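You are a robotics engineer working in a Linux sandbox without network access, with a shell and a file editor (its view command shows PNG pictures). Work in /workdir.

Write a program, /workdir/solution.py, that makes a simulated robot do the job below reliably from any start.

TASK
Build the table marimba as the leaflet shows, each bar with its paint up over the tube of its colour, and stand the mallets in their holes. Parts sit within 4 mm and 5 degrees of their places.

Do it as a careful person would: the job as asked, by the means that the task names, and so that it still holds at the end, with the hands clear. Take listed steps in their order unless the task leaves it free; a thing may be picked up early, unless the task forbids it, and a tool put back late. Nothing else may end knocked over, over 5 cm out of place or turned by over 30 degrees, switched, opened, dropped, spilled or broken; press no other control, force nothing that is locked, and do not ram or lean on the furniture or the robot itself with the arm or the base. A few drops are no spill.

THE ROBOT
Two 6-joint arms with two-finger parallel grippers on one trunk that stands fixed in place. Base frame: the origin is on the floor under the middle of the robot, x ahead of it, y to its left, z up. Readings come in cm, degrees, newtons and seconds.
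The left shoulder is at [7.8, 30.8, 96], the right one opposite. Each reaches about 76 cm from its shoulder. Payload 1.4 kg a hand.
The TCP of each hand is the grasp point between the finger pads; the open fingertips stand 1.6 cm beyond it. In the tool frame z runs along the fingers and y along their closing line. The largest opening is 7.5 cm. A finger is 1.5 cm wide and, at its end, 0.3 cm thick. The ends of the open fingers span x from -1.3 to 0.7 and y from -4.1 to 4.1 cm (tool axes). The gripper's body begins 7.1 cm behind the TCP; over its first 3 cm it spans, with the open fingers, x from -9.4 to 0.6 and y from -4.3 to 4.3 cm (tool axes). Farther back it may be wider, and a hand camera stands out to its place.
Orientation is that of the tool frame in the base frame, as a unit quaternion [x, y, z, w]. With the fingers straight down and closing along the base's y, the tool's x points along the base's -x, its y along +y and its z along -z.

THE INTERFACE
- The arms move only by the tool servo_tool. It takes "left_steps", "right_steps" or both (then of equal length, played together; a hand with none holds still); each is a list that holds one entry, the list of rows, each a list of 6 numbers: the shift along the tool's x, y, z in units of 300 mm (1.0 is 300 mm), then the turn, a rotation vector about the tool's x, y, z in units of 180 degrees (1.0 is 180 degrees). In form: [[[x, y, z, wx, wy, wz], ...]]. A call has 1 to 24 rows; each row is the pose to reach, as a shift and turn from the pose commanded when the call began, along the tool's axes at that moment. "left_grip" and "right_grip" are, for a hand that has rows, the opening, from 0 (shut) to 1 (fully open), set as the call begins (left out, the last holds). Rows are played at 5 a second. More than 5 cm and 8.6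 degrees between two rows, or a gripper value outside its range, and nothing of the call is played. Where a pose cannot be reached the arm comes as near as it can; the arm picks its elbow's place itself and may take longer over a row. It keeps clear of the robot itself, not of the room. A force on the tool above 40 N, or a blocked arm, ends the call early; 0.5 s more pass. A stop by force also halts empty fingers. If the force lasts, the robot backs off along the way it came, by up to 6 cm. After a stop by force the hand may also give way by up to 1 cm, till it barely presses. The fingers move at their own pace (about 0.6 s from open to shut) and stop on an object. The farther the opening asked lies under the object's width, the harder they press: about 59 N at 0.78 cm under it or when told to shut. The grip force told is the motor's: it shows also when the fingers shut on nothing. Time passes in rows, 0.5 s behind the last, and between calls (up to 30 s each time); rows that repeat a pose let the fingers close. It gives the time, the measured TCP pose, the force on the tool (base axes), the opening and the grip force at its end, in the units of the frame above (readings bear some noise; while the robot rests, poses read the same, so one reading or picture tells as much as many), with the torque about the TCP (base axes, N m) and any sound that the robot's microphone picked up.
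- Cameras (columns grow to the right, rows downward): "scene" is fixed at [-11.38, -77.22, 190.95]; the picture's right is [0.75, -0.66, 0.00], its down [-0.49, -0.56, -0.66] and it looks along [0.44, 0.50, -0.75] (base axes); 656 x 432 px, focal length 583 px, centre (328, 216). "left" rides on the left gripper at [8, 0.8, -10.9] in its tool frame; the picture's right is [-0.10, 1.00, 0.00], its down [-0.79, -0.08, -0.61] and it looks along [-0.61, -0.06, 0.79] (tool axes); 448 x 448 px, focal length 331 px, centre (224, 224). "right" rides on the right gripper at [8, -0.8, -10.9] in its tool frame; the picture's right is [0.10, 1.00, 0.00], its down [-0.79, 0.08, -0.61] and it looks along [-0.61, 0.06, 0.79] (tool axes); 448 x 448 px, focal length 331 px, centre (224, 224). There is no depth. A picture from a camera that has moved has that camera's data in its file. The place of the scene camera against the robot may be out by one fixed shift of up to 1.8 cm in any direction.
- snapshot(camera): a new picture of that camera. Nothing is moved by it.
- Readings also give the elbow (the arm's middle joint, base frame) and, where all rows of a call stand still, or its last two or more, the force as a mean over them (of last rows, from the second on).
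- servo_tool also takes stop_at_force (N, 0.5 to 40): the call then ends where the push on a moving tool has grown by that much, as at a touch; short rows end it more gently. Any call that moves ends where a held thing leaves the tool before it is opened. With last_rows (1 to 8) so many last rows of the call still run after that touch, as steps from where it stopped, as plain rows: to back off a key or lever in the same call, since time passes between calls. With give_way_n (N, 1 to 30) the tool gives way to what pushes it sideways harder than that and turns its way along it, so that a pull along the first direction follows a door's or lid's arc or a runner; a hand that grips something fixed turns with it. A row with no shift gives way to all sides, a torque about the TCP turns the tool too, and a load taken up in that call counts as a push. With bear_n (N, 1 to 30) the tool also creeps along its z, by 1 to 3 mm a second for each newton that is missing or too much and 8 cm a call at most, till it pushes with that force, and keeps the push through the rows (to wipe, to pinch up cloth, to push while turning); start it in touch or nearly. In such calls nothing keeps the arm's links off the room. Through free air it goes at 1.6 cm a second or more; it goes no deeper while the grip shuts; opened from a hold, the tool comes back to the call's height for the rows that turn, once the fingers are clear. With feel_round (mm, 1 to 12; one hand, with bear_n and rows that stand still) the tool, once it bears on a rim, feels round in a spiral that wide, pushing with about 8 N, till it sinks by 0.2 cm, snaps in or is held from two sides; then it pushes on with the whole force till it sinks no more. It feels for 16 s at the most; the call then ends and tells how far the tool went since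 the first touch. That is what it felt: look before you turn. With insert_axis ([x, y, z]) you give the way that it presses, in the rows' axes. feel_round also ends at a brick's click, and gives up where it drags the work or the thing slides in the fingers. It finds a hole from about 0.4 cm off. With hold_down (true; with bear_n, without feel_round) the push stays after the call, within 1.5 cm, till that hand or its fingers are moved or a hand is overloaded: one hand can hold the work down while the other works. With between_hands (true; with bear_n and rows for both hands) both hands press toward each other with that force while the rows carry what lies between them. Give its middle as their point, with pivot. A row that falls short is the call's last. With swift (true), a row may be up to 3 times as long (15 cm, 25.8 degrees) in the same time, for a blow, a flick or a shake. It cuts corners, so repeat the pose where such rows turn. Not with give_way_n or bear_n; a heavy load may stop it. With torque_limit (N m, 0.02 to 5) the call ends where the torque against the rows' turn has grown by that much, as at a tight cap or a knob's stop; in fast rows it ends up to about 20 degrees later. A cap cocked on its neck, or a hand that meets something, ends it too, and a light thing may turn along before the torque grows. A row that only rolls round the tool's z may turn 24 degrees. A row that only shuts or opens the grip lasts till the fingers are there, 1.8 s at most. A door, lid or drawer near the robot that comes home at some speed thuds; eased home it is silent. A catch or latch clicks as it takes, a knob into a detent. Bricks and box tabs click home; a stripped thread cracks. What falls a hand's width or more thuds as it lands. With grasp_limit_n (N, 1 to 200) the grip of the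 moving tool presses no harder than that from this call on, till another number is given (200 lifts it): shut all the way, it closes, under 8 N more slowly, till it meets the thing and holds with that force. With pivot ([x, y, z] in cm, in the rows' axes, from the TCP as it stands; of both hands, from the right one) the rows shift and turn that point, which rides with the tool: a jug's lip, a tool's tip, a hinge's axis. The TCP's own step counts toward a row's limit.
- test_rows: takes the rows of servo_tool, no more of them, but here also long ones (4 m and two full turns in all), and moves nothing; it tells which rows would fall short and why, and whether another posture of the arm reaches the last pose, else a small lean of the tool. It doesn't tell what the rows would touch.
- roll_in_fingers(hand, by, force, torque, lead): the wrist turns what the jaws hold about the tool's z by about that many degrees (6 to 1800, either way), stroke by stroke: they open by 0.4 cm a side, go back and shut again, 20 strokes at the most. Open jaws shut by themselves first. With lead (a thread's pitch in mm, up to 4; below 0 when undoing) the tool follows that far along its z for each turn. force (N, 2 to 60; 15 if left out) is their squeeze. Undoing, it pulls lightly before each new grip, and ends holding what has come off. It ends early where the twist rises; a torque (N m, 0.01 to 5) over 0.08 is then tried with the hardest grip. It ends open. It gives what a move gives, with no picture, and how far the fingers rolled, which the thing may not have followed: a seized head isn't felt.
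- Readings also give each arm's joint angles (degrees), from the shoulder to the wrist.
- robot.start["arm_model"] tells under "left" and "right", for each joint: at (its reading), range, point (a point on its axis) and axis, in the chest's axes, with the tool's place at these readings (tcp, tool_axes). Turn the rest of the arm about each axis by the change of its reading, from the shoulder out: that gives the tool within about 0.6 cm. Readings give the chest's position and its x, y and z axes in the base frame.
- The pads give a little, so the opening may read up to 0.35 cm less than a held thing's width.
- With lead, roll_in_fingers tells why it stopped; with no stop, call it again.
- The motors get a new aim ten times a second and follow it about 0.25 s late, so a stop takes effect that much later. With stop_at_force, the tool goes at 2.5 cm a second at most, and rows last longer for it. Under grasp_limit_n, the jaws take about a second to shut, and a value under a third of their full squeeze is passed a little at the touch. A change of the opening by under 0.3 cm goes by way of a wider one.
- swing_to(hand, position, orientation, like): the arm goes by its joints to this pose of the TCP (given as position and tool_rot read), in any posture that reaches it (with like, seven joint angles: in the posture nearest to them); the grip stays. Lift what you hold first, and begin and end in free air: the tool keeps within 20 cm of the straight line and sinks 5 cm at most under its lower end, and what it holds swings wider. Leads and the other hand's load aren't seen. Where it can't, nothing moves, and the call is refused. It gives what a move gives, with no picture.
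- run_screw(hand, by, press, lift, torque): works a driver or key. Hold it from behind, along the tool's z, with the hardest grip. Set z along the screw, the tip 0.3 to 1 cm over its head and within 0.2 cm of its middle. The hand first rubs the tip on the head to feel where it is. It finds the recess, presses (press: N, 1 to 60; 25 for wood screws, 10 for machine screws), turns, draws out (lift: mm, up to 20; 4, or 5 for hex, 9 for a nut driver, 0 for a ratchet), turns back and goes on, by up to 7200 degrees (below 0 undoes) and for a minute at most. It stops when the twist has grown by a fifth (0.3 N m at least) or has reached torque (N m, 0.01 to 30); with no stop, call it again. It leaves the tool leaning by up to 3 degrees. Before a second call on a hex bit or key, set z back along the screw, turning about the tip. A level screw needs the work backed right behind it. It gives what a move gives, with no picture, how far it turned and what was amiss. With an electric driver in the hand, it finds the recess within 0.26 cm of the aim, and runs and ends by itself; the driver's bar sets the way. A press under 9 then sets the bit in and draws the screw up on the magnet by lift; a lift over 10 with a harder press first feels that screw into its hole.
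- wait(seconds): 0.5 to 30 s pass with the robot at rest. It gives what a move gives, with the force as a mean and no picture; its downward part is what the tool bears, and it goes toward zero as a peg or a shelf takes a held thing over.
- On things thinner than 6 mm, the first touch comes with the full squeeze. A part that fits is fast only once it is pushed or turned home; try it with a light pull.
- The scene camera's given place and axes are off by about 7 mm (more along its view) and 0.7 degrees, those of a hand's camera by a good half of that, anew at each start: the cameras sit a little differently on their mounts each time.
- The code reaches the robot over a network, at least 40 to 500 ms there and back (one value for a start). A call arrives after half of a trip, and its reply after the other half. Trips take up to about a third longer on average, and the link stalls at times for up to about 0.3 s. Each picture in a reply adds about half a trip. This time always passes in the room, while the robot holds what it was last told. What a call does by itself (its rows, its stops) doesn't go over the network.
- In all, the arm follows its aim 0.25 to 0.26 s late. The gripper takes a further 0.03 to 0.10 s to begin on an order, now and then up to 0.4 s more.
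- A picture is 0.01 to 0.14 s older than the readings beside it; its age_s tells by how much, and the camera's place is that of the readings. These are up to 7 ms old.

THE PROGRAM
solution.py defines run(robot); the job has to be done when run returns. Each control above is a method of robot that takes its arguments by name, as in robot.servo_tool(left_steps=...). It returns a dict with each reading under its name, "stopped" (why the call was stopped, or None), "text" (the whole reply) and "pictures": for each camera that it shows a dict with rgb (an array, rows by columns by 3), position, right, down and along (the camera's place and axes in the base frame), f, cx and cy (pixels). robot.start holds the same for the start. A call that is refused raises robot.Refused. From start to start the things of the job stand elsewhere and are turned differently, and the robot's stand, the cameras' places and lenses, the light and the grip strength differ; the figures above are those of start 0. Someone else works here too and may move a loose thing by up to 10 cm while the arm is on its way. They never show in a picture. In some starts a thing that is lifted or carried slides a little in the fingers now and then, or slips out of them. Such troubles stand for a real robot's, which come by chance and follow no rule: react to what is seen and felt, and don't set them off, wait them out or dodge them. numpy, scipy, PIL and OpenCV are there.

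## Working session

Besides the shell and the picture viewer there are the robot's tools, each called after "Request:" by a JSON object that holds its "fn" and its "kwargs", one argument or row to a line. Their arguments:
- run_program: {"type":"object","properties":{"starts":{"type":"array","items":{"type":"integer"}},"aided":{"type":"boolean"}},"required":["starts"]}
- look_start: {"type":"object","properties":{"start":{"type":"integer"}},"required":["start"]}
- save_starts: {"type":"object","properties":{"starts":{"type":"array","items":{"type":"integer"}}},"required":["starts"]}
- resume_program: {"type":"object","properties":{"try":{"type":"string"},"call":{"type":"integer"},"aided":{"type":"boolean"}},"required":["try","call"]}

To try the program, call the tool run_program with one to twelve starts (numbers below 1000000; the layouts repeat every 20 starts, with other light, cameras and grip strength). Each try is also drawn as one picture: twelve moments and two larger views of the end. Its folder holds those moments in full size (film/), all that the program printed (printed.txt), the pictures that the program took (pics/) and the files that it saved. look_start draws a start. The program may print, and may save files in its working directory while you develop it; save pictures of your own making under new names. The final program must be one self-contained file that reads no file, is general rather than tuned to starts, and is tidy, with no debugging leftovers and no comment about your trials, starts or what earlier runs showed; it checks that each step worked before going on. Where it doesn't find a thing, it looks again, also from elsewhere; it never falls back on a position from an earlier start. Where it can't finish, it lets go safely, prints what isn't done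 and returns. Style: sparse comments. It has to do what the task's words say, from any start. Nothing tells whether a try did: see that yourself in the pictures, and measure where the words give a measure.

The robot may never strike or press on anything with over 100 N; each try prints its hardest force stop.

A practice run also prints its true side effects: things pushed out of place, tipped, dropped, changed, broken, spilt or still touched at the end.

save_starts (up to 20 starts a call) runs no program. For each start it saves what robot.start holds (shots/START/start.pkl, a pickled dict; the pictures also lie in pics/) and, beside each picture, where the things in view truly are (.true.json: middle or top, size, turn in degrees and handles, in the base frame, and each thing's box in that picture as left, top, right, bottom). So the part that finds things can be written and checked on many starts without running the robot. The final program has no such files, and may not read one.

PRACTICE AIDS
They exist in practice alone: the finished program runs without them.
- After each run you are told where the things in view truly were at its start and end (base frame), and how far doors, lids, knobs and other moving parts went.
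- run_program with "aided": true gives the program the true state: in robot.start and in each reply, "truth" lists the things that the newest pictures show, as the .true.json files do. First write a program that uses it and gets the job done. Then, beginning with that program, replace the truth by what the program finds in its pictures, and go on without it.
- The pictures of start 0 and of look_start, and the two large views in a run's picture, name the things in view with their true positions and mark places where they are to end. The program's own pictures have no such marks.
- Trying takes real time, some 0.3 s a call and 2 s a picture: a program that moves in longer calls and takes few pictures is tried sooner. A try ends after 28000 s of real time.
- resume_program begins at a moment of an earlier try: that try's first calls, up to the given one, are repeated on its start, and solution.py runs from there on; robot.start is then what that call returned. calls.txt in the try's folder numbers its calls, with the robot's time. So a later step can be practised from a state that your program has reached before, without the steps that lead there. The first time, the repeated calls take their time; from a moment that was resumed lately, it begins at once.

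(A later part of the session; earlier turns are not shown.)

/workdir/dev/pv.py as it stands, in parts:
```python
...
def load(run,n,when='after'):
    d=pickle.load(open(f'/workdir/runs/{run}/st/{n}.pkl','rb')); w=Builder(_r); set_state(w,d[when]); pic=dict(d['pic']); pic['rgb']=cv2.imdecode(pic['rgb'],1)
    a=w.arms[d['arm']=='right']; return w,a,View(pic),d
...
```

Request:
{"fn": "run_program", "kwargs": {
  "starts": [202,204,205,207,208,210,211,216,218,214,209,200]
}}

```text
start 202: the program ran to its end; ended at 1283 s after 817 calls; force stops 1, the hardest at 40 N; side effects: none; picture: runs/035_start202/film.png
truly, at the start (base frame, cm): marimba frame middle [62.3, 1.1, 80.5], turned -86.0 degrees; pin rail middle [45.0, -1.8, 76.2], turned -88.0 degrees; marimba mallet middle [38.2, 11.9, 76.6], turned 7.0 degrees; pin rail middle [50.2, -2.2, 76.2], turned -89.0 degrees; marimba mallet middle [36.5, -15.0, 76.6], turned -1.0 degrees; red-rimmed bamboo tube middle [44.0, 36.4, 78.2], turned -90.0 degrees; red-tipped marimba bar middle [64.2, 35.1, 74.9], turned 7.0 degrees; orange-tipped marimba bar middle [70.4, -40.9, 74.9], turned 2.0 degrees; yellow-rimmed bamboo tube middle [44.0, -38.4, 77.4], turned -90.0 degrees; yellow-tipped marimba bar middle [50.3, 37.8, 74.9], turned -3.0 degrees; green-rimmed bamboo tube middle [44.2, 42.4, 77.2], turned -90.0 degrees; green-tipped marimba bar middle [74.9, 34.7, 74.9], turned -16.0 degrees; teal-rimmed bamboo tube middle [45.3, -27.6, 76.9], turned -89.0 degrees; teal-tipped marimba bar middle [50.9, -33.5, 74.9], turned -2.0 degrees; blue-rimmed bamboo tube middle [41.5, 30.7, 76.6], turned -92.0 degrees; blue-tipped marimba bar middle [64.2, -34.1, 74.9], turned -2.0 degrees
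truly, at the end (base frame, cm): marimba frame middle [62.3, 1.1, 80.5], turned -86.0 degrees; pin rail middle [66.7, 1.5, 87.4], turned -89.0 degrees; marimba mallet middle [60.7, 21.0, 90.9], turned 143.0 degrees; pin rail middle [57.8, 0.8, 87.4], turned -83.0 degrees; marimba mallet middle [63.8, -18.8, 90.9], turned 38.0 degrees; red-tipped marimba bar middle [61.2, 16.6, 88.0], turned 94.0 degrees; orange-rimmed bamboo tube middle [61.4, 12.0, 81.7], turned -126.0 degrees; orange-tipped marimba bar middle [61.3, 12.0, 88.0], turned 95.0 degrees; yellow-tipped marimba bar middle [61.7, 7.8, 88.0], turned -86.0 degrees; green-tipped marimba bar middle [62.2, 3.4, 88.0], turned 94.0 degrees; teal-tipped marimba bar middle [62.5, -1.0, 88.0], turned -86.0 degrees; blue-tipped marimba bar middle [62.9, -5.6, 88.0], turned 94.0 degrees; purple-tipped marimba bar middle [63.0, -9.8, 88.0], turned 95.0 degrees; white-tipped marimba bar middle [63.5, -14.3, 88.0], turned -86.0 degrees; mallet rest middle [36.7, -15.1, 75.5], turned -92.0 degrees; mallet rest middle [38.0, 11.9, 75.5], turned -84.0 degrees
The marimba is built.

start 204: the program ran to its end; ended at 1497 s after 797 calls; force stops 0; side effects: none; picture: runs/035_start204/film.png
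truly, at the start (base frame, cm): marimba frame middle [65.0, 4.2, 80.5], turned -81.0 degrees; pin rail middle [43.4, 4.8, 76.2], turned -91.0 degrees; marimba mallet middle [37.5, 14.7, 76.6], turned 8.0 degrees; pin rail middle [49.5, 1.4, 76.2], turned -92.0 degrees; marimba mallet middle [36.9, -6.6, 76.6], turned -4.0 degrees; red-rimmed bamboo tube middle [45.0, 40.0, 78.2], turned -83.0 degrees; red-tipped marimba bar middle [63.5, 39.2, 74.9], turned 4.0 degrees; orange-rimmed bamboo tube middle [37.2, 28.7, 77.8], turned -102.0 degrees; orange-tipped marimba bar middle [72.4, -33.4, 74.9], turned -14.0 degrees; yellow-rimmed bamboo tube middle [44.0, -33.4, 77.4], turned -90.0 degrees; yellow-tipped marimba bar middle [51.3, 41.0, 74.9], turned 2.0 degrees; green-rimmed bamboo tube middle [37.3, 49.1, 77.2], turned -88.0 degrees; green-tipped marimba bar middle [75.4, 40.9, 74.9], turned -4.0 degrees; teal-rimmed bamboo tube middle [41.9, -21.5, 76.9], turned -86.0 degrees; teal-tipped marimba bar middle [50.4, -31.4, 74.9], turned 4.0 degrees; blue-rimmed bamboo tube middle [49.3, 27.6, 76.6], turned -123.0 degrees
truly, at the end (base frame, cm): marimba frame middle [63.6, 3.6, 80.5], turned -85.0 degrees; pin rail middle [68.1, 4.0, 87.4], turned -88.0 degrees; marimba mallet middle [65.4, -16.3, 90.9], turned -82.0 degrees; pin rail middle [59.2, 3.2, 87.4], turned -82.0 degrees; marimba mallet middle [61.9, 23.5, 90.9], turned -40.0 degrees; red-rimmed bamboo tube middle [62.2, 19.0, 81.3], turned -157.0 degrees; red-tipped marimba bar middle [62.3, 19.1, 88.0], turned -85.0 degrees; orange-rimmed bamboo tube middle [62.6, 14.5, 81.7], turned -111.0 degrees; orange-tipped marimba bar middle [62.7, 14.6, 88.0], turned -85.0 degrees; yellow-rimmed bamboo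 tube middle [63.0, 10.2, 82.1], turned -38.0 degrees; yellow-tipped marimba bar middle [63.0, 10.2, 88.0], turned -84.0 degrees; green-tipped marimba bar middle [63.4, 5.9, 88.0], turned -85.0 degrees; teal-tipped marimba bar middle [63.9, 1.5, 88.0], turned -85.0 degrees; blue-tipped marimba bar middle [64.3, -3.1, 88.0], turned 95.0 degrees; purple-tipped marimba bar middle [64.6, -7.2, 88.0], turned 95.0 degrees; white-rimmed bamboo tube middle [65.0, -11.7, 83.2], turned -71.0 degrees
The marimba is built.

start 205: the program ran to its end; ended at 1327 s after 814 calls; force stops 0; side effects: none; picture: runs/035_start205/film.png
truly, at the start (base frame, cm): marimba frame middle [63.2, 6.4, 80.5], turned -94.0 degrees; pin rail middle [44.7, 10.2, 76.2], turned -93.0 degrees; marimba mallet middle [37.6, 19.0, 76.6], turned 5.0 degrees; pin rail middle [50.9, 8.6, 76.2], turned -90.0 degrees; marimba mallet middle [36.2, -3.9, 76.6], turned 0.0 degrees; red-rimmed bamboo tube middle [44.0, 46.4, 78.2], turned -90.0 degrees; red-tipped marimba bar middle [64.2, 44.0, 74.9], turned 4.0 degrees; orange-rimmed bamboo tube middle [45.0, 36.5, 77.8], turned -90.0 degrees; orange-tipped marimba bar middle [72.0, -29.6, 74.9], turned -2.0 degrees; yellow-rimmed bamboo tube middle [45.1, -31.1, 77.4], turned -73.0 degrees; yellow-tipped marimba bar middle [51.3, 41.4, 74.9], turned -1.0 degrees; green-rimmed bamboo tube middle [45.5, 54.2, 77.2], turned -95.0 degrees; green-tipped marimba bar middle [73.3, 48.2, 74.9], turned 10.0 degrees; teal-rimmed bamboo tube middle [47.2, -16.9, 76.9], turned -63.0 degrees; teal-tipped marimba bar middle [51.0, -30.1, 74.9], turned 0.0 degrees; blue-rimmed bamboo tube middle [38.4, 33.2, 76.6], turned -109.0 degrees
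truly, at the end (base frame, cm): marimba frame middle [63.2, 6.4, 80.5], turned -94.0 degrees; pin rail middle [67.6, 6.2, 87.4], turned -97.0 degrees; marimba mallet middle [62.1, -13.8, 90.9], turned 162.0 degrees; pin rail middle [58.7, 6.7, 87.4], turned -91.0 degrees; marimba mallet middle [64.4, 26.3, 90.9], turned -11.0 degrees; red-tipped marimba bar middle [64.3, 21.9, 88.0], turned -94.0 degrees; orange-rimmed bamboo tube middle [63.9, 17.4, 81.7], turned -155.0 degrees; orange-tipped marimba bar middle [63.9, 17.5, 88.0], turned 86.0 degrees; yellow-rimmed bamboo tube middle [63.6, 13.0, 82.1], turned -68.0 degrees; yellow-tipped marimba bar middle [63.6, 12.9, 88.0], turned -94.0 degrees; green-tipped marimba bar middle [63.3, 8.7, 88.0], turned -94.0 degrees; teal-rimmed bamboo tube middle [63.0, 4.2, 82.6], turned -66.0 degrees; teal-tipped marimba bar middle [63.0, 4.1, 88.0], turned -94.0 degrees; blue-tipped marimba bar middle [62.6, -0.3, 88.0], turned 86.0 degrees; purple-tipped marimba bar middle [62.4, -4.6, 88.0], turned -94.0 degrees; white-rimmed bamboo tube middle [62.2, -8.9, 83.2], turned -99.0 degrees
The marimba is built.

start 207: the program ran to its end; ended at 1337 s after 796 calls; force stops 0; side effects: none; picture: runs/035_start207/film.png
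truly, at the start (base frame, cm): marimba frame middle [64.0, -0.5, 80.5], turned -98.0 degrees; pin rail middle [46.0, -0.6, 76.2], turned -90.0 degrees; marimba mallet middle [38.9, 8.6, 76.6], turned -4.0 degrees; pin rail middle [49.8, -0.9, 76.2], turned -92.0 degrees; marimba mallet middle [40.3, -13.9, 76.6], turned 5.0 degrees; red-rimmed bamboo tube middle [44.0, 36.4, 78.2], turned -90.0 degrees; red-tipped marimba bar middle [64.7, 37.5, 74.9], turned 1.0 degrees; orange-rimmed bamboo tube middle [44.4, 24.4, 77.8], turned -94.0 degrees; orange-tipped marimba bar middle [70.2, -40.3, 74.9], turned 4.0 degrees; yellow-rimmed bamboo tube middle [44.0, -38.4, 77.4], turned -90.0 degrees; yellow-tipped marimba bar middle [50.0, 34.0, 74.9], turned 2.0 degrees; green-rimmed bamboo tube middle [38.1, 44.4, 77.2], turned -113.0 degrees; green-tipped marimba bar middle [78.0, 36.3, 74.9], turned -13.0 degrees; teal-rimmed bamboo tube middle [44.0, -27.2, 76.9], turned -90.0 degrees; teal-tipped marimba bar middle [51.1, -32.7, 74.9], turned -8.0 degrees; blue-rimmed bamboo tube middle [39.7, 30.1, 76.6], turned -91.0 degrees
truly, at the end (base frame, cm): marimba frame middle [63.0, -0.2, 80.5], turned -95.0 degrees; pin rail middle [67.5, -0.6, 87.4], turned -98.0 degrees; marimba mallet middle [65.0, 19.9, 90.9], turned -169.0 degrees; pin rail middle [58.6, 0.2, 87.4], turned -92.0 degrees; marimba mallet middle [61.4, -20.1, 90.9], turned 21.0 degrees; red-rimmed bamboo tube middle [64.4, 15.2, 81.3], turned -149.0 degrees; red-tipped marimba bar middle [64.3, 15.3, 88.0], turned -95.0 degrees; orange-rimmed bamboo tube middle [63.9, 10.8, 81.7], turned -105.0 degrees; orange-tipped marimba bar middle [63.9, 10.8, 88.0], turned -94.0 degrees; yellow-rimmed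 bamboo tube middle [63.6, 6.4, 82.1], turned -46.0 degrees; yellow-tipped marimba bar middle [63.6, 6.3, 88.0], turned -95.0 degrees; green-tipped marimba bar middle [63.3, 2.1, 88.0], turned -95.0 degrees; teal-tipped marimba bar middle [62.7, -2.5, 88.0], turned -95.0 degrees; blue-tipped marimba bar middle [62.5, -6.9, 88.0], turned 85.0 degrees; purple-tipped marimba bar middle [62.2, -11.2, 88.0], turned 85.0 degrees; white-rimmed bamboo tube middle [61.8, -15.5, 83.2], turned -58.0 degrees
The marimba is built.

start 208: the program ran to its end; ended at 1402 s after 721 calls; force stops 0; side effects: none; picture: runs/035_start208/film.png
truly, at the start (base frame, cm): marimba frame middle [57.8, 11.9, 80.5], turned -93.0 degrees; pin rail middle [41.1, 14.2, 76.2], turned -90.0 degrees; marimba mallet middle [33.8, 24.9, 76.6], turned 10.0 degrees; pin rail middle [44.9, 14.7, 76.2], turned -91.0 degrees; marimba mallet middle [34.1, 1.4, 76.6], turned 8.0 degrees; red-rimmed bamboo tube middle [39.7, 52.4, 78.2], turned -91.0 degrees; red-tipped marimba bar middle [59.2, 50.8, 74.9], turned 0.0 degrees; orange-rimmed bamboo tube middle [36.3, 38.6, 77.8], turned -77.0 degrees; orange-tipped marimba bar middle [76.4, -19.7, 74.9], turned 0.0 degrees; yellow-rimmed bamboo tube middle [37.0, -23.4, 77.4], turned -84.0 degrees; yellow-tipped marimba bar middle [46.3, 50.4, 74.9], turned 5.0 degrees; green-rimmed bamboo tube middle [38.4, 63.1, 77.2], turned -119.0 degrees; green-tipped marimba bar middle [67.0, 52.4, 74.9], turned -12.0 degrees; teal-rimmed bamboo tube middle [34.1, -11.8, 76.9], turned -91.0 degrees; teal-tipped marimba bar middle [45.7, -20.2, 74.9], turned 8.0 degrees; blue-rimmed bamboo tube middle [34.7, 46.2, 76.6], turned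 -109.0 degrees
truly, at the end (base frame, cm): marimba frame middle [57.8, 11.9, 80.5], turned -92.0 degrees; pin rail middle [62.2, 11.7, 87.4], turned -95.0 degrees; pin rail middle [53.3, 12.1, 87.4], turned -90.0 degrees; marimba mallet middle [58.7, 31.9, 90.9], turned 2.0 degrees; red-rimmed bamboo tube middle [58.4, 27.2, 81.3], turned -81.0 degrees; red-tipped marimba bar middle [58.5, 27.4, 88.0], turned -92.0 degrees; orange-rimmed bamboo tube middle [58.2, 22.8, 81.7], turned -107.0 degrees; orange-tipped marimba bar middle [58.2, 22.8, 88.0], turned 88.0 degrees; yellow-rimmed bamboo tube middle [58.0, 18.5, 82.1], turned -86.0 degrees; yellow-tipped marimba bar middle [58.0, 18.3, 88.0], turned -92.0 degrees; green-rimmed bamboo tube middle [57.8, 14.0, 82.3], turned -175.0 degrees; green-tipped marimba bar middle [57.9, 14.0, 88.0], turned -92.0 degrees; teal-tipped marimba bar middle [57.5, 9.7, 88.0], turned 87.0 degrees; blue-tipped marimba bar middle [57.5, 5.3, 88.0], turned 86.0 degrees; purple-tipped marimba bar middle [57.1, 1.0, 88.0], turned 88.0 degrees; white-tipped marimba bar middle [57.0, -3.6, 88.0], turned -92.0 degrees
The marimba is built.

start 210: the program ran to its end; ended at 1224 s after 734 calls; force stops 0; side effects: none; picture: runs/035_start210/film.png
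truly, at the start (base frame, cm): marimba frame middle [62.2, 8.4, 80.5], turned -98.0 degrees; pin rail middle [44.1, 9.9, 76.2], turned -91.0 degrees; marimba mallet middle [38.7, 20.7, 76.6], turned 5.0 degrees; pin rail middle [48.8, 9.5, 76.2], turned -89.0 degrees; marimba mallet middle [37.2, -7.0, 76.6], turned -5.0 degrees; red-rimmed bamboo tube middle [44.0, 46.4, 78.2], turned -90.0 degrees; red-tipped marimba bar middle [63.9, 45.7, 74.9], turned -5.0 degrees; orange-rimmed bamboo tube middle [45.0, 35.7, 77.8], turned -94.0 degrees; orange-tipped marimba bar middle [72.7, -28.1, 74.9], turned -5.0 degrees; yellow-rimmed bamboo tube middle [44.0, -28.4, 77.4], turned -90.0 degrees; yellow-tipped marimba bar middle [51.1, 47.5, 74.9], turned 4.0 degrees; green-rimmed bamboo tube middle [38.0, 48.1, 77.2], turned -81.0 degrees; green-tipped marimba bar middle [74.2, 47.9, 74.9], turned 7.0 degrees; teal-rimmed bamboo tube middle [44.2, -15.5, 76.9], turned -96.0 degrees; teal-tipped marimba bar middle [50.1, -26.9, 74.9], turned -3.0 degrees; blue-rimmed bamboo tube middle [37.8, 37.4, 76.6], turned -102.0 degrees
truly, at the end (base frame, cm): marimba frame middle [62.2, 8.4, 80.5], turned -98.0 degrees; pin rail middle [66.6, 7.7, 87.4], turned -100.0 degrees; marimba mallet middle [64.9, 28.2, 90.9], turned 178.0 degrees; pin rail middle [57.8, 8.9, 87.4], turned -95.0 degrees; marimba mallet middle [59.6, -11.4, 90.9], turned 27.0 degrees; red-rimmed bamboo tube middle [64.2, 23.6, 81.3], turned -120.0 degrees; red-tipped marimba bar middle [64.3, 23.6, 88.0], turned -98.0 degrees; orange-tipped marimba bar middle [63.5, 19.2, 88.0], turned -97.0 degrees; yellow-tipped marimba bar middle [63.0, 14.8, 88.0], turned -97.0 degrees; green-tipped marimba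 bar middle [62.5, 10.6, 88.0], turned -98.0 degrees; teal-tipped marimba bar middle [61.9, 6.2, 88.0], turned 83.0 degrees; blue-tipped marimba bar middle [61.3, 1.7, 88.0], turned 82.0 degrees; purple-tipped marimba bar middle [60.7, -2.7, 88.0], turned 83.0 degrees; white-rimmed bamboo tube middle [60.2, -6.8, 83.2], turned -81.0 degrees; white-tipped marimba bar middle [60.3, -7.1, 88.0], turned -98.0 degrees; mallet rest middle [38.7, 20.8, 75.5], turned -85.0 degrees
The marimba is built.

start 211: the program ran to its end; ended at 1276 s after 752 calls; force stops 0; side effects: none; picture: runs/035_start211/film.png
truly, at the start (base frame, cm): marimba frame middle [64.4, -2.2, 80.5], turned -104.0 degrees; pin rail middle [43.9, -0.9, 76.2], turned -88.0 degrees; marimba mallet middle [37.8, 17.4, 76.6], turned 0.0 degrees; pin rail middle [49.2, -1.0, 76.2], turned -90.0 degrees; marimba mallet middle [36.9, -11.0, 76.6], turned 0.0 degrees; red-rimmed bamboo tube middle [44.0, 36.4, 78.2], turned -90.0 degrees; red-tipped marimba bar middle [63.8, 36.8, 74.9], turned -3.0 degrees; orange-rimmed bamboo tube middle [45.0, 24.6, 77.8], turned -93.0 degrees; orange-tipped marimba bar middle [72.1, -36.4, 74.9], turned 13.0 degrees; yellow-rimmed bamboo tube middle [44.0, -38.4, 77.4], turned -90.0 degrees; yellow-tipped marimba bar middle [51.4, 32.6, 74.9], turned 5.0 degrees; green-rimmed bamboo tube middle [37.3, 45.1, 77.2], turned -100.0 degrees; green-tipped marimba bar middle [72.3, 36.0, 74.9], turned -20.0 degrees; teal-rimmed bamboo tube middle [38.1, -27.3, 76.9], turned -91.0 degrees; teal-tipped marimba bar middle [50.1, -37.0, 74.9], turned -6.0 degrees; blue-rimmed bamboo tube middle [36.9, 34.9, 76.6], turned -92.0 degrees
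truly, at the end (base frame, cm): marimba frame middle [62.2, -1.5, 80.5], turned -97.0 degrees; pin rail middle [66.6, -2.0, 87.4], turned -100.0 degrees; marimba mallet middle [64.6, 18.4, 90.9], turned 179.0 degrees; pin rail middle [57.7, -1.0, 87.4], turned -94.0 degrees; marimba mallet middle [59.6, -21.5, 90.9], turned 38.0 degrees; red-rimmed bamboo tube middle [64.0, 13.8, 81.3], turned -121.0 degrees; red-tipped marimba bar middle [63.9, 13.9, 88.0], turned -97.0 degrees; orange-rimmed bamboo tube middle [63.5, 9.4, 81.7], turned -147.0 degrees; orange-tipped marimba bar middle [63.5, 9.4, 88.0], turned -97.0 degrees; yellow-rimmed bamboo tube middle [63.0, 5.1, 82.1], turned -47.0 degrees; yellow-tipped marimba bar middle [63.0, 4.9, 88.0], turned 83.0 degrees; green-tipped marimba bar middle [62.3, 0.8, 88.0], turned -97.0 degrees; teal-tipped marimba bar middle [61.9, -3.7, 88.0], turned -97.0 degrees; blue-tipped marimba bar middle [61.5, -7.9, 88.0], turned 83.0 degrees; purple-tipped marimba bar middle [60.9, -12.4, 88.0], turned -96.0 degrees; white-rimmed bamboo tube middle [60.3, -16.8, 83.2], turned -63.0 degrees
The marimba is built.

start 216: the program ran to its end; ended at 1307 s after 763 calls; force stops 0; side effects: none; picture: runs/035_start216/film.png
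truly, at the start (base frame, cm): marimba frame middle [60.7, -0.8, 80.5], turned -87.0 degrees; pin rail middle [45.5, -1.9, 76.2], turned -89.0 degrees; marimba mallet middle [38.4, 10.6, 76.6], turned 5.0 degrees; pin rail middle [49.2, -1.0, 76.2], turned -90.0 degrees; marimba mallet middle [38.7, -12.5, 76.6], turned -8.0 degrees; red-rimmed bamboo tube middle [45.0, 32.3, 78.2], turned -94.0 degrees; red-tipped marimba bar middle [62.9, 34.7, 74.9], turned 2.0 degrees; orange-rimmed bamboo tube middle [43.6, 24.7, 77.8], turned -76.0 degrees; orange-tipped marimba bar middle [70.4, -35.0, 74.9], turned -2.0 degrees; yellow-rimmed bamboo tube middle [44.0, -38.4, 77.4], turned -90.0 degrees; yellow-tipped marimba bar middle [51.0, 35.7, 74.9], turned -2.0 degrees; green-rimmed bamboo tube middle [39.9, 39.5, 77.2], turned -77.0 degrees; green-tipped marimba bar middle [72.0, 34.3, 74.9], turned 19.0 degrees; teal-rimmed bamboo tube middle [42.0, -27.1, 76.9], turned -87.0 degrees; teal-tipped marimba bar middle [49.9, -35.8, 74.9], turned -5.0 degrees; blue-rimmed bamboo tube middle [38.3, 32.4, 76.6], turned -116.0 degrees
truly, at the end (base frame, cm): marimba frame middle [60.7, -0.8, 80.5], turned -87.0 degrees; pin rail middle [65.2, -0.5, 87.4], turned -90.0 degrees; marimba mallet middle [61.9, -20.7, 90.9], turned -93.0 degrees; pin rail middle [56.2, -1.0, 87.4], turned -84.0 degrees; marimba mallet middle [59.3, 19.1, 90.9], turned -42.0 degrees; red-rimmed bamboo tube middle [59.8, 14.6, 81.3], turned -117.0 degrees; red-tipped marimba bar middle [59.8, 14.5, 88.0], turned 93.0 degrees; orange-rimmed bamboo tube middle [60.1, 10.2, 81.7], turned -111.0 degrees; orange-tipped marimba bar middle [60.0, 10.1, 88.0], turned 94.0 degrees; yellow-tipped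 marimba bar middle [60.4, 5.9, 88.0], turned -86.0 degrees; green-tipped marimba bar middle [60.5, 1.5, 88.0], turned 93.0 degrees; teal-tipped marimba bar middle [60.8, -3.1, 88.0], turned 93.0 degrees; blue-tipped marimba bar middle [61.1, -7.2, 88.0], turned 93.0 degrees; purple-tipped marimba bar middle [61.4, -11.8, 88.0], turned 93.0 degrees; white-rimmed bamboo tube middle [61.6, -16.2, 83.2], turned -65.0 degrees; white-tipped marimba bar middle [61.7, -16.3, 88.0], turned 93.0 degrees
The marimba is built.

start 218: the program ran to its end; ended at 1301 s after 763 calls; force stops 0; side effects: none; picture: runs/035_start218/film.png
truly, at the start (base frame, cm): marimba frame middle [62.2, -3.0, 80.5], turned -86.0 degrees; pin rail middle [46.0, -2.1, 76.2], turned -90.0 degrees; marimba mallet middle [39.1, 9.0, 76.6], turned 11.0 degrees; pin rail middle [49.2, -1.0, 76.2], turned -90.0 degrees; marimba mallet middle [38.8, -13.9, 76.6], turned -7.0 degrees; red-rimmed bamboo tube middle [44.3, 36.5, 78.2], turned -86.0 degrees; red-tipped marimba bar middle [63.2, 35.5, 74.9], turned 3.0 degrees; orange-rimmed bamboo tube middle [43.2, 24.0, 77.8], turned -97.0 degrees; orange-tipped marimba bar middle [69.9, -40.8, 74.9], turned 2.0 degrees; yellow-rimmed bamboo tube middle [44.0, -38.4, 77.4], turned -90.0 degrees; yellow-tipped marimba bar middle [50.3, 35.9, 74.9], turned 0.0 degrees; green-rimmed bamboo tube middle [42.7, 45.0, 77.2], turned -117.0 degrees; green-tipped marimba bar middle [72.5, 35.6, 74.9], turned 0.0 degrees; teal-rimmed bamboo tube middle [48.6, -27.8, 76.9], turned -101.0 degrees; teal-tipped marimba bar middle [51.2, -40.1, 74.9], turned 2.0 degrees; blue-rimmed bamboo tube middle [36.9, 28.7, 76.6], turned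 -86.0 degrees
truly, at the end (base frame, cm): marimba frame middle [62.2, -3.0, 80.5], turned -86.0 degrees; pin rail middle [66.6, -2.7, 87.4], turned -89.0 degrees; marimba mallet middle [63.7, -23.0, 90.9], turned -128.0 degrees; pin rail middle [57.7, -3.4, 87.4], turned -83.0 degrees; marimba mallet middle [60.7, 16.8, 90.9], turned -62.0 degrees; red-rimmed bamboo tube middle [61.0, 12.3, 81.3], turned -112.0 degrees; red-tipped marimba bar middle [60.8, 12.4, 88.0], turned 95.0 degrees; orange-rimmed bamboo tube middle [61.3, 8.0, 81.7], turned -135.0 degrees; orange-tipped marimba bar middle [61.2, 7.9, 88.0], turned 94.0 degrees; yellow-tipped marimba bar middle [61.6, 3.6, 88.0], turned -86.0 degrees; green-tipped marimba bar middle [62.0, -0.7, 88.0], turned -85.0 degrees; teal-rimmed bamboo tube middle [62.3, -5.3, 82.6], turned -52.0 degrees; teal-tipped marimba bar middle [62.3, -5.2, 88.0], turned 94.0 degrees; blue-tipped marimba bar middle [62.6, -9.7, 88.0], turned 95.0 degrees; purple-tipped marimba bar middle [63.0, -14.1, 88.0], turned 94.0 degrees; white-rimmed bamboo tube middle [63.3, -18.4, 83.2], turned -109.0 degrees
The marimba is built.

start 214: the program ran to its end; ended at 1594 s after 781 calls; force stops 0; side effects: none; picture: runs/035_start214/film.png
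truly, at the start (base frame, cm): marimba frame middle [66.0, -1.8, 80.5], turned -104.0 degrees; pin rail middle [43.5, 0.3, 76.2], turned -89.0 degrees; marimba mallet middle [37.6, 15.7, 76.6], turned 1.0 degrees; pin rail middle [50.1, 1.7, 76.2], turned -91.0 degrees; marimba mallet middle [37.1, -5.6, 76.6], turned 4.0 degrees; red-rimmed bamboo tube middle [44.0, 36.4, 78.2], turned -90.0 degrees; red-tipped marimba bar middle [65.0, 36.5, 74.9], turned 0.0 degrees; orange-rimmed bamboo tube middle [44.3, 25.3, 77.8], turned -90.0 degrees; orange-tipped marimba bar middle [73.6, -35.9, 74.9], turned -12.0 degrees; yellow-rimmed bamboo tube middle [44.0, -38.4, 77.4], turned -90.0 degrees; yellow-tipped marimba bar middle [50.8, 36.4, 74.9], turned 5.0 degrees; green-rimmed bamboo tube middle [41.7, 47.0, 77.2], turned -105.0 degrees; green-tipped marimba bar middle [77.4, 36.3, 74.9], turned 5.0 degrees; teal-rimmed bamboo tube middle [40.8, -25.4, 76.9], turned -75.0 degrees; teal-tipped marimba bar middle [49.8, -33.9, 74.9], turned 1.0 degrees; blue-rimmed bamboo tube middle [38.4, 34.3, 76.6], turned -96.0 degrees
truly, at the end (base frame, cm): marimba frame middle [63.0, -0.8, 80.5], turned -95.0 degrees; pin rail middle [67.5, -1.2, 87.4], turned -98.0 degrees; marimba mallet middle [61.0, -21.0, 90.9], turned -108.0 degrees; pin rail middle [58.6, -0.4, 87.4], turned -92.0 degrees; marimba mallet middle [64.6, 19.4, 90.9], turned -50.0 degrees; red-rimmed bamboo tube middle [64.4, 14.5, 81.3], turned -116.0 degrees; red-tipped marimba bar middle [64.3, 14.7, 88.0], turned -95.0 degrees; orange-rimmed bamboo tube middle [64.0, 10.1, 81.7], turned -149.0 degrees; orange-tipped marimba bar middle [63.9, 10.1, 88.0], turned -95.0 degrees; yellow-rimmed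 bamboo tube middle [63.7, 5.8, 82.1], turned -42.0 degrees; yellow-tipped marimba bar middle [63.6, 5.8, 88.0], turned -96.0 degrees; green-tipped marimba bar middle [63.2, 1.5, 88.0], turned -95.0 degrees; teal-tipped marimba bar middle [62.7, -2.9, 88.0], turned 85.0 degrees; blue-tipped marimba bar middle [62.4, -7.3, 88.0], turned 85.0 degrees; purple-tipped marimba bar middle [62.0, -11.8, 88.0], turned -95.0 degrees; white-rimmed bamboo tube middle [61.7, -16.1, 83.2], turned -66.0 degrees
The marimba is built.

start 209: the program ran to its end; ended at 1623 s after 856 calls; force stops 0; side effects: none; picture: runs/035_start209/film.png
truly, at the start (base frame, cm): marimba frame middle [63.4, 0.3, 80.5], turned -93.0 degrees; pin rail middle [44.4, -0.5, 76.2], turned -88.0 degrees; marimba mallet middle [38.1, 16.0, 76.6], turned 4.0 degrees; pin rail middle [51.2, -2.5, 76.2], turned -91.0 degrees; marimba mallet middle [37.2, -17.6, 76.6], turned 0.0 degrees; red-rimmed bamboo tube middle [44.8, 40.2, 78.2], turned -94.0 degrees; red-tipped marimba bar middle [63.1, 37.0, 74.9], turned -1.0 degrees; orange-rimmed bamboo tube middle [44.2, 24.8, 77.8], turned -100.0 degrees; orange-tipped marimba bar middle [77.5, -32.2, 74.9], turned 27.0 degrees; yellow-rimmed bamboo tube middle [44.1, -38.3, 77.4], turned -93.0 degrees; yellow-tipped marimba bar middle [51.3, 35.9, 74.9], turned 5.0 degrees; green-rimmed bamboo tube middle [43.2, 48.7, 77.2], turned -76.0 degrees; green-tipped marimba bar middle [71.1, 33.2, 74.9], turned -2.0 degrees; teal-rimmed bamboo tube middle [45.7, -27.1, 76.9], turned -93.0 degrees; teal-tipped marimba bar middle [50.2, -38.9, 74.9], turned -1.0 degrees; blue-rimmed bamboo tube middle [37.7, 32.1, 76.6], turned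 -69.0 degrees
truly, at the end (base frame, cm): marimba frame middle [63.3, 0.3, 80.5], turned -93.0 degrees; pin rail middle [67.8, 0.0, 87.4], turned -96.0 degrees; marimba mallet middle [64.5, 20.3, 90.9], turned -179.0 degrees; pin rail middle [58.9, 0.6, 87.4], turned -90.0 degrees; marimba mallet middle [62.2, -19.7, 90.9], turned -15.0 degrees; red-rimmed bamboo tube middle [64.3, 15.7, 81.3], turned -126.0 degrees; red-tipped marimba bar middle [64.3, 15.7, 88.0], turned -93.0 degrees; orange-rimmed bamboo tube middle [64.0, 11.2, 81.7], turned -149.0 degrees; orange-tipped marimba bar middle [64.0, 11.3, 88.0], turned 86.0 degrees; yellow-rimmed bamboo tube middle [63.7, 6.8, 82.1], turned -54.0 degrees; yellow-tipped marimba bar middle [63.7, 6.8, 88.0], turned -94.0 degrees; green-tipped marimba bar middle [63.4, 2.6, 88.0], turned 86.0 degrees; teal-tipped marimba bar middle [63.1, -1.8, 88.0], turned 86.0 degrees; blue-tipped marimba bar middle [62.9, -6.2, 88.0], turned 86.0 degrees; purple-tipped marimba bar middle [62.7, -10.8, 88.0], turned -93.0 degrees; white-tipped marimba bar middle [62.5, -15.2, 88.0], turned -94.0 degrees
The marimba is built.

start 200: the program ran to its end; ended at 1366 s after 755 calls; force stops 0; side effects: none; picture: runs/035_start200/film.png
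truly, at the start (base frame, cm): marimba frame middle [63.3, -0.7, 80.5], turned -99.0 degrees; pin rail middle [44.7, -1.2, 76.2], turned -94.0 degrees; marimba mallet middle [38.4, 13.9, 76.6], turned -3.0 degrees; pin rail middle [49.2, -1.0, 76.2], turned -90.0 degrees; marimba mallet middle [37.8, -10.4, 76.6], turned -5.0 degrees; red-rimmed bamboo tube middle [45.0, 32.7, 78.2], turned -89.0 degrees; red-tipped marimba bar middle [64.4, 35.8, 74.9], turned 2.0 degrees; orange-rimmed bamboo tube middle [44.0, 25.2, 77.8], turned -90.0 degrees; orange-tipped marimba bar middle [72.7, -38.0, 74.9], turned 9.0 degrees; yellow-rimmed bamboo tube middle [44.0, -38.4, 77.4], turned -90.0 degrees; yellow-tipped marimba bar middle [50.6, 35.3, 74.9], turned 1.0 degrees; green-rimmed bamboo tube middle [42.5, 48.1, 77.2], turned -69.0 degrees; green-tipped marimba bar middle [72.1, 34.0, 74.9], turned -10.0 degrees; teal-rimmed bamboo tube middle [38.6, -26.9, 76.9], turned -80.0 degrees; teal-tipped marimba bar middle [50.4, -34.3, 74.9], turned 3.0 degrees; blue-rimmed bamboo tube middle [39.2, 30.8, 76.6], turned -90.0 degrees
truly, at the end (base frame, cm): marimba frame middle [63.3, -0.7, 80.5], turned -99.0 degrees; pin rail middle [67.7, -1.4, 87.4], turned -102.0 degrees; marimba mallet middle [66.6, 19.1, 90.9], turned -174.0 degrees; pin rail middle [58.8, 0.0, 87.4], turned -97.0 degrees; marimba mallet middle [60.0, -20.4, 90.9], turned 25.0 degrees; red-rimmed bamboo tube middle [65.8, 14.5, 81.3], turned -141.0 degrees; red-tipped marimba bar middle [65.7, 14.5, 88.0], turned -99.0 degrees; orange-rimmed bamboo tube middle [65.0, 10.2, 81.7], turned -105.0 degrees; orange-tipped marimba bar middle [64.9, 10.1, 88.0], turned -99.0 degrees; yellow-rimmed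 bamboo tube middle [64.3, 5.8, 82.1], turned -45.0 degrees; yellow-tipped marimba bar middle [64.2, 5.8, 88.0], turned -101.0 degrees; green-rimmed bamboo tube middle [63.6, 1.5, 82.3], turned -125.0 degrees; green-tipped marimba bar middle [63.7, 1.4, 88.0], turned -101.0 degrees; teal-rimmed bamboo tube middle [62.9, -2.9, 82.6], turned -61.0 degrees; teal-tipped marimba bar middle [62.8, -3.0, 88.0], turned 81.0 degrees; blue-tipped marimba bar middle [62.1, -7.1, 88.0], turned 81.0 degrees
The marimba is built.
```

```bash
cd /workdir/runs; ls 035_start202; ls 035_start202/film | head -30; ls 035_start202/pics | tail -5; cat 035_start202/printed.txt | tail; grep -n -iE "force|stop" 035_start202/calls.txt | grep -v stop_at_force | head; head -c 1200 035_start202/calls.txt
```

```text
calls.txt
film
film.png
pics
printed.txt
solution.py
00_0s.png
01_42s.png
02_88s.png
03_136s.png
04_207s.png
05_309s.png
06_426s.png
07_598s.png
08_825s.png
09_964s.png
10_1130s.png
11_1283s.png
868_left.png
870_left.json
870_left.png
872_left.json
872_left.png
The marimba is built.
1 4.2 s servo_tool
2 4.3 s snapshot
3 6.9 s servo_tool
4 6.9 s snapshot
5 12.8 s servo_tool
6 12.8 s snapshot
7 19.5 s servo_tool
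8 19.6 s snapshot
9 25.0 s servo_tool
10 25.1 s snapshot
11 29.6 s servo_tool
12 33.6 s servo_tool
13 33.7 s snapshot
14 37.5 s servo_tool
15 37.6 s snapshot
16 42.1 s servo_tool
17 42.1 s snapshot
18 46.1 s servo_tool
19 46.2 s snapshot
20 50.5 s servo_tool
21 50.6 s snapshot
22 54.8 s servo_tool
23 54.9 s snapshot
24 61.2 s servo_tool
25 61.2 s snapshot
26 63.2 s servo_tool
27 63.2 s snapshot
28 64.9 s servo_tool
29 65.0 s snapshot
30 66.7 s servo_tool
31 68.1 s servo_tool
32 69.5 s servo_tool
33 69.5 s snapshot
34 76.2 s servo_tool
35 79.4 s servo_tool
36 79.5 s snapshot
37 80.8 s servo_tool
38 80.9 s snapshot
39 82.2 s servo_tool
40 82.3 s snapshot
41 84.2 s servo_tool
42 85.4 s servo_tool
43 85.5 s snapshot
44 88.1 s servo_tool
45 89.4 s servo_tool
46 90.8 s servo_tool
47 90.9 s snapshot
48 96.7 s servo_tool
49 96.8 s snapshot
50 98.6 s servo_tool
51 98.7 s snapshot
52 100.3 s servo_tool
53 100.4 s snapshot
54 102.0 s servo_tool
55 103.2 s servo_tool
56 104.5 s servo_tool
57 105.9 s servo_tool
58 106.0 s snapshot
59 114.6 s servo_tool
60 119.0 s ser
```

View /workdir/runs/035_start202/film.png

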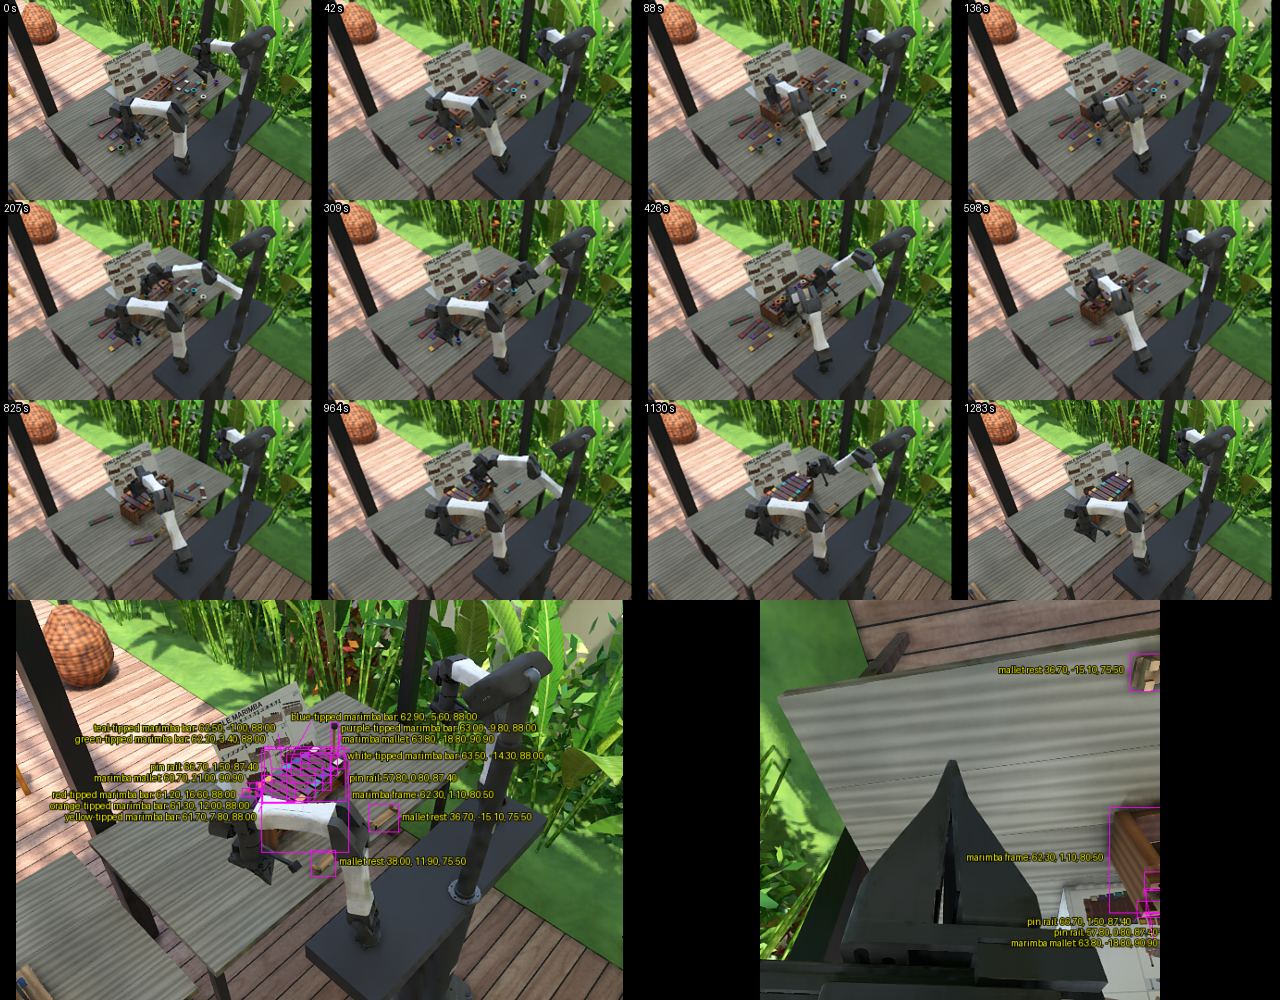

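```bash
cd /workdir/runs; cat > ../dev/q18.py <<'EOF'
import glob,json,numpy as np
from PIL import Image,ImageDraw
S=[202,204,205,207,208,210,211,216,218,214,209,200]
C={202:(62.3,1.1),204:(63.6,3.6),205:(63.2,6.4),207:(63,-.2),208:(57.8,11.9),210:(62.2,8.4),211:(62.2,-1.5),216:(60.7,-.8),218:(62.2,-3),214:(63,-.8),209:(63.3,.3),200:(63.3,-.7)}
M=Image.new('RGB',(4*440,3*400))
for i,s in enumerate(S):
    f=sorted(glob.glob(f'035_start{s}/pics/*_scene.png'),key=lambda p:int(p.split('/')[-1].split('_')[0]))[-1]
    j=json.load(open(f[:-3]+'json')); 
    if i==0: print(j)
    p=np.array([*C[s],88.])-j['position']; z=p@j['along']; u=j['cx']+j['f']*(p@j['right'])/z; v=j['cy']+j['f']*(p@j['down'])/z
    im=Image.open(f).convert('RGB').crop((int(u-82),int(v-85),int(u+83),int(v+65))).resize((440,400),Image.LANCZOS)
    ImageDraw.Draw(im).text((4,4),f'{s} {f.split("/")[-1]}',fill='yellow'); M.paste(im,(i%4*440,i//4*400))
M.save('/workdir/tmp/ends.png')
EOF
python ../dev/q18.py; for s in 202 204 205 207 208 210 211 216 218 214 209 200; do echo $s $(tail -1 035_start$s/calls.txt) $(ls 035_start$s/pics | sort -n | tail -6 | grep png); done
```

```text
{'position': [-39.86, 94.31, 214.54], 'right': [-0.7174, -0.6966, 0.0], 'down': [-0.4893, 0.5039, -0.7118], 'along': [0.4959, -0.5107, -0.7023], 'f': 593.5, 'cx': 328.0, 'cy': 216.0, 'age_s': 0.065}
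202 817 1283.4 s servo_tool 868_left.png 870_left.png 872_left.png
204 797 1497.0 s servo_tool 850_right.png 853_right.png 856_left.png
205 814 1326.7 s servo_tool 867_left.png 869_left.png 871_left.png
207 796 1337.2 s servo_tool 848_left.png 851_right.png 854_left.png
208 721 1402.2 s servo_tool 777_left.png 779_left.png 781_left.png
210 734 1224.1 s servo_tool 785_left.png 787_left.png 789_left.png
211 752 1276.3 s servo_tool 805_right.png 807_right.png 810_left.png
216 763 1307.1 s servo_tool 815_right.png 817_right.png 820_left.png
218 763 1300.5 s servo_tool 812_left.png 817_right.png 820_left.png
214 781 1594.0 s servo_tool 838_right.png 840_right.png 843_left.png
209 856 1622.9 s servo_tool 912_right.png 914_right.png 917_left.png
200 755 1366.3 s servo_tool 807_right.png 809_right.png 812_left.png
```

View /workdir/tmp/ends.png

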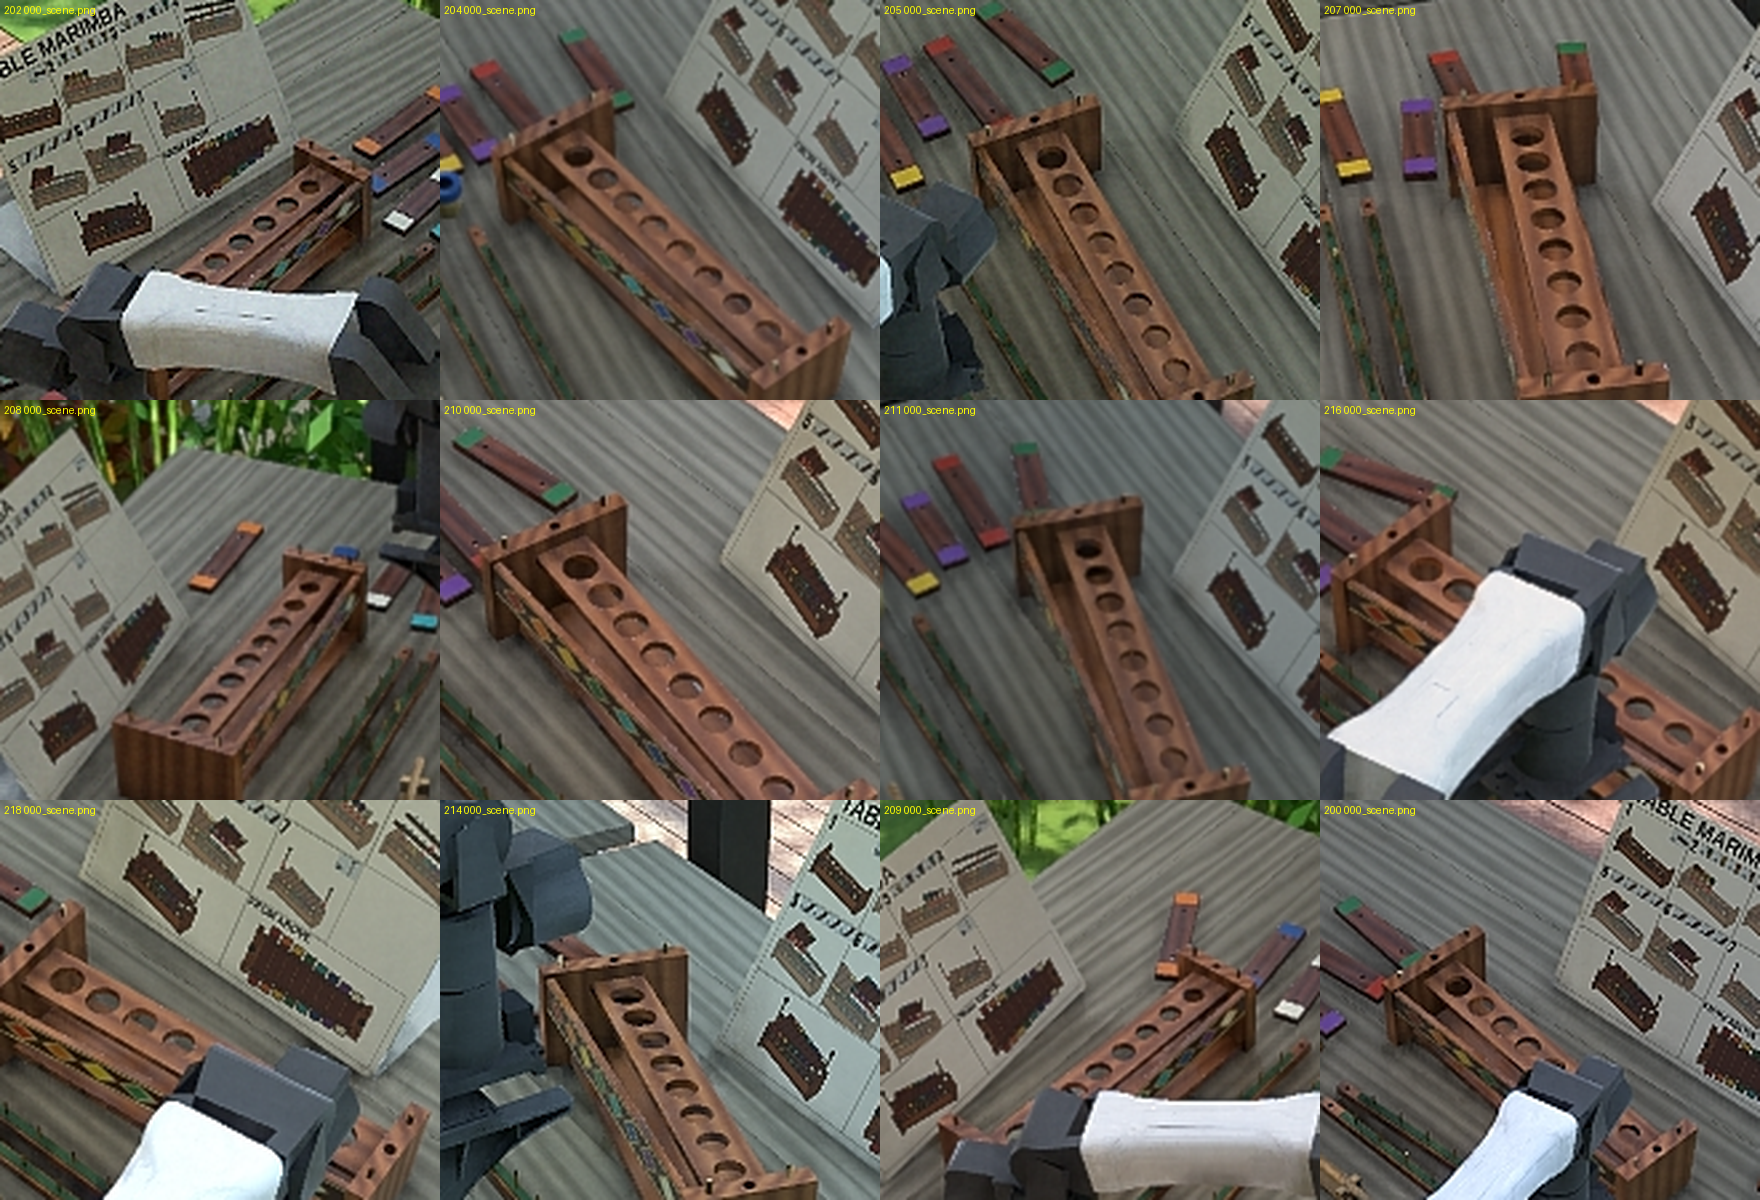

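```bash
cd /workdir/runs; cat > ../dev/q18.py <<'EOF'
import glob,json,numpy as np
from PIL import Image,ImageDraw
S=[202,204,205,207,208,210,211,216,218,214,209,200]
C={202:(62.3,1.1),204:(63.6,3.6),205:(63.2,6.4),207:(63,-.2),208:(57.8,11.9),210:(62.2,8.4),211:(62.2,-1.5),216:(60.7,-.8),218:(62.2,-3),214:(63,-.8),209:(63.3,.3),200:(63.3,-.7)}
M=Image.new('RGB',(4*440,3*400))
for i,s in enumerate(S):
    j=json.load(open(f'035_start{s}/pics/000_scene.json')); f=sorted(glob.glob(f'035_start{s}/film/11_*.png'))[-1]
    im=Image.open(f).convert('RGB'); k=im.size[0]/656
    p=np.array([*C[s],88.])-j['position']; z=p@j['along']; u=j['cx']+j['f']*(p@j['right'])/z; v=j['cy']+j['f']*(p@j['down'])/z
    im=im.crop(tuple(int(k*a) for a in (u-88,v-85,u+88,v+75))).resize((440,400),Image.LANCZOS)
    ImageDraw.Draw(im).text((4,4),f'{s} {f.split("/")[-1]}',fill='yellow'); M.paste(im,(i%4*440,i//4*400))
M.save('/workdir/tmp/ends.png')
M=Image.new('RGB',(4*448,3*448))
for i,s in enumerate(S):
    best=None
    fs=sorted(glob.glob(f'035_start{s}/pics/*t.png'),key=lambda p:int(p.split('/')[-1].split('_')[0]))[-5:]
    for f in fs:
        j=json.load(open(f[:-3]+'json')); n=0
        for dy in np.linspace(-20,20,21):
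            p=np.array([C[s][0],C[s][1]+dy,88.])-j['position']; z=p@j['along']; u=j['f']*(p@j['right'])/z; v=j['f']*(p@j['down'])/z
            n+= z>0 and abs(u)<215 and -215<v<100
        if best is None or n>=best[0]: best=n,f
    im=Image.open(best[1]).convert('RGB'); ImageDraw.Draw(im).text((4,4),f'{s} {best[1].split("/")[-1]}',fill='yellow'); M.paste(im,(i%4*448,i//4*448))
M.save('/workdir/tmp/ends2.png')
EOF
python ../dev/q18.py
```

```text
(no output)
```

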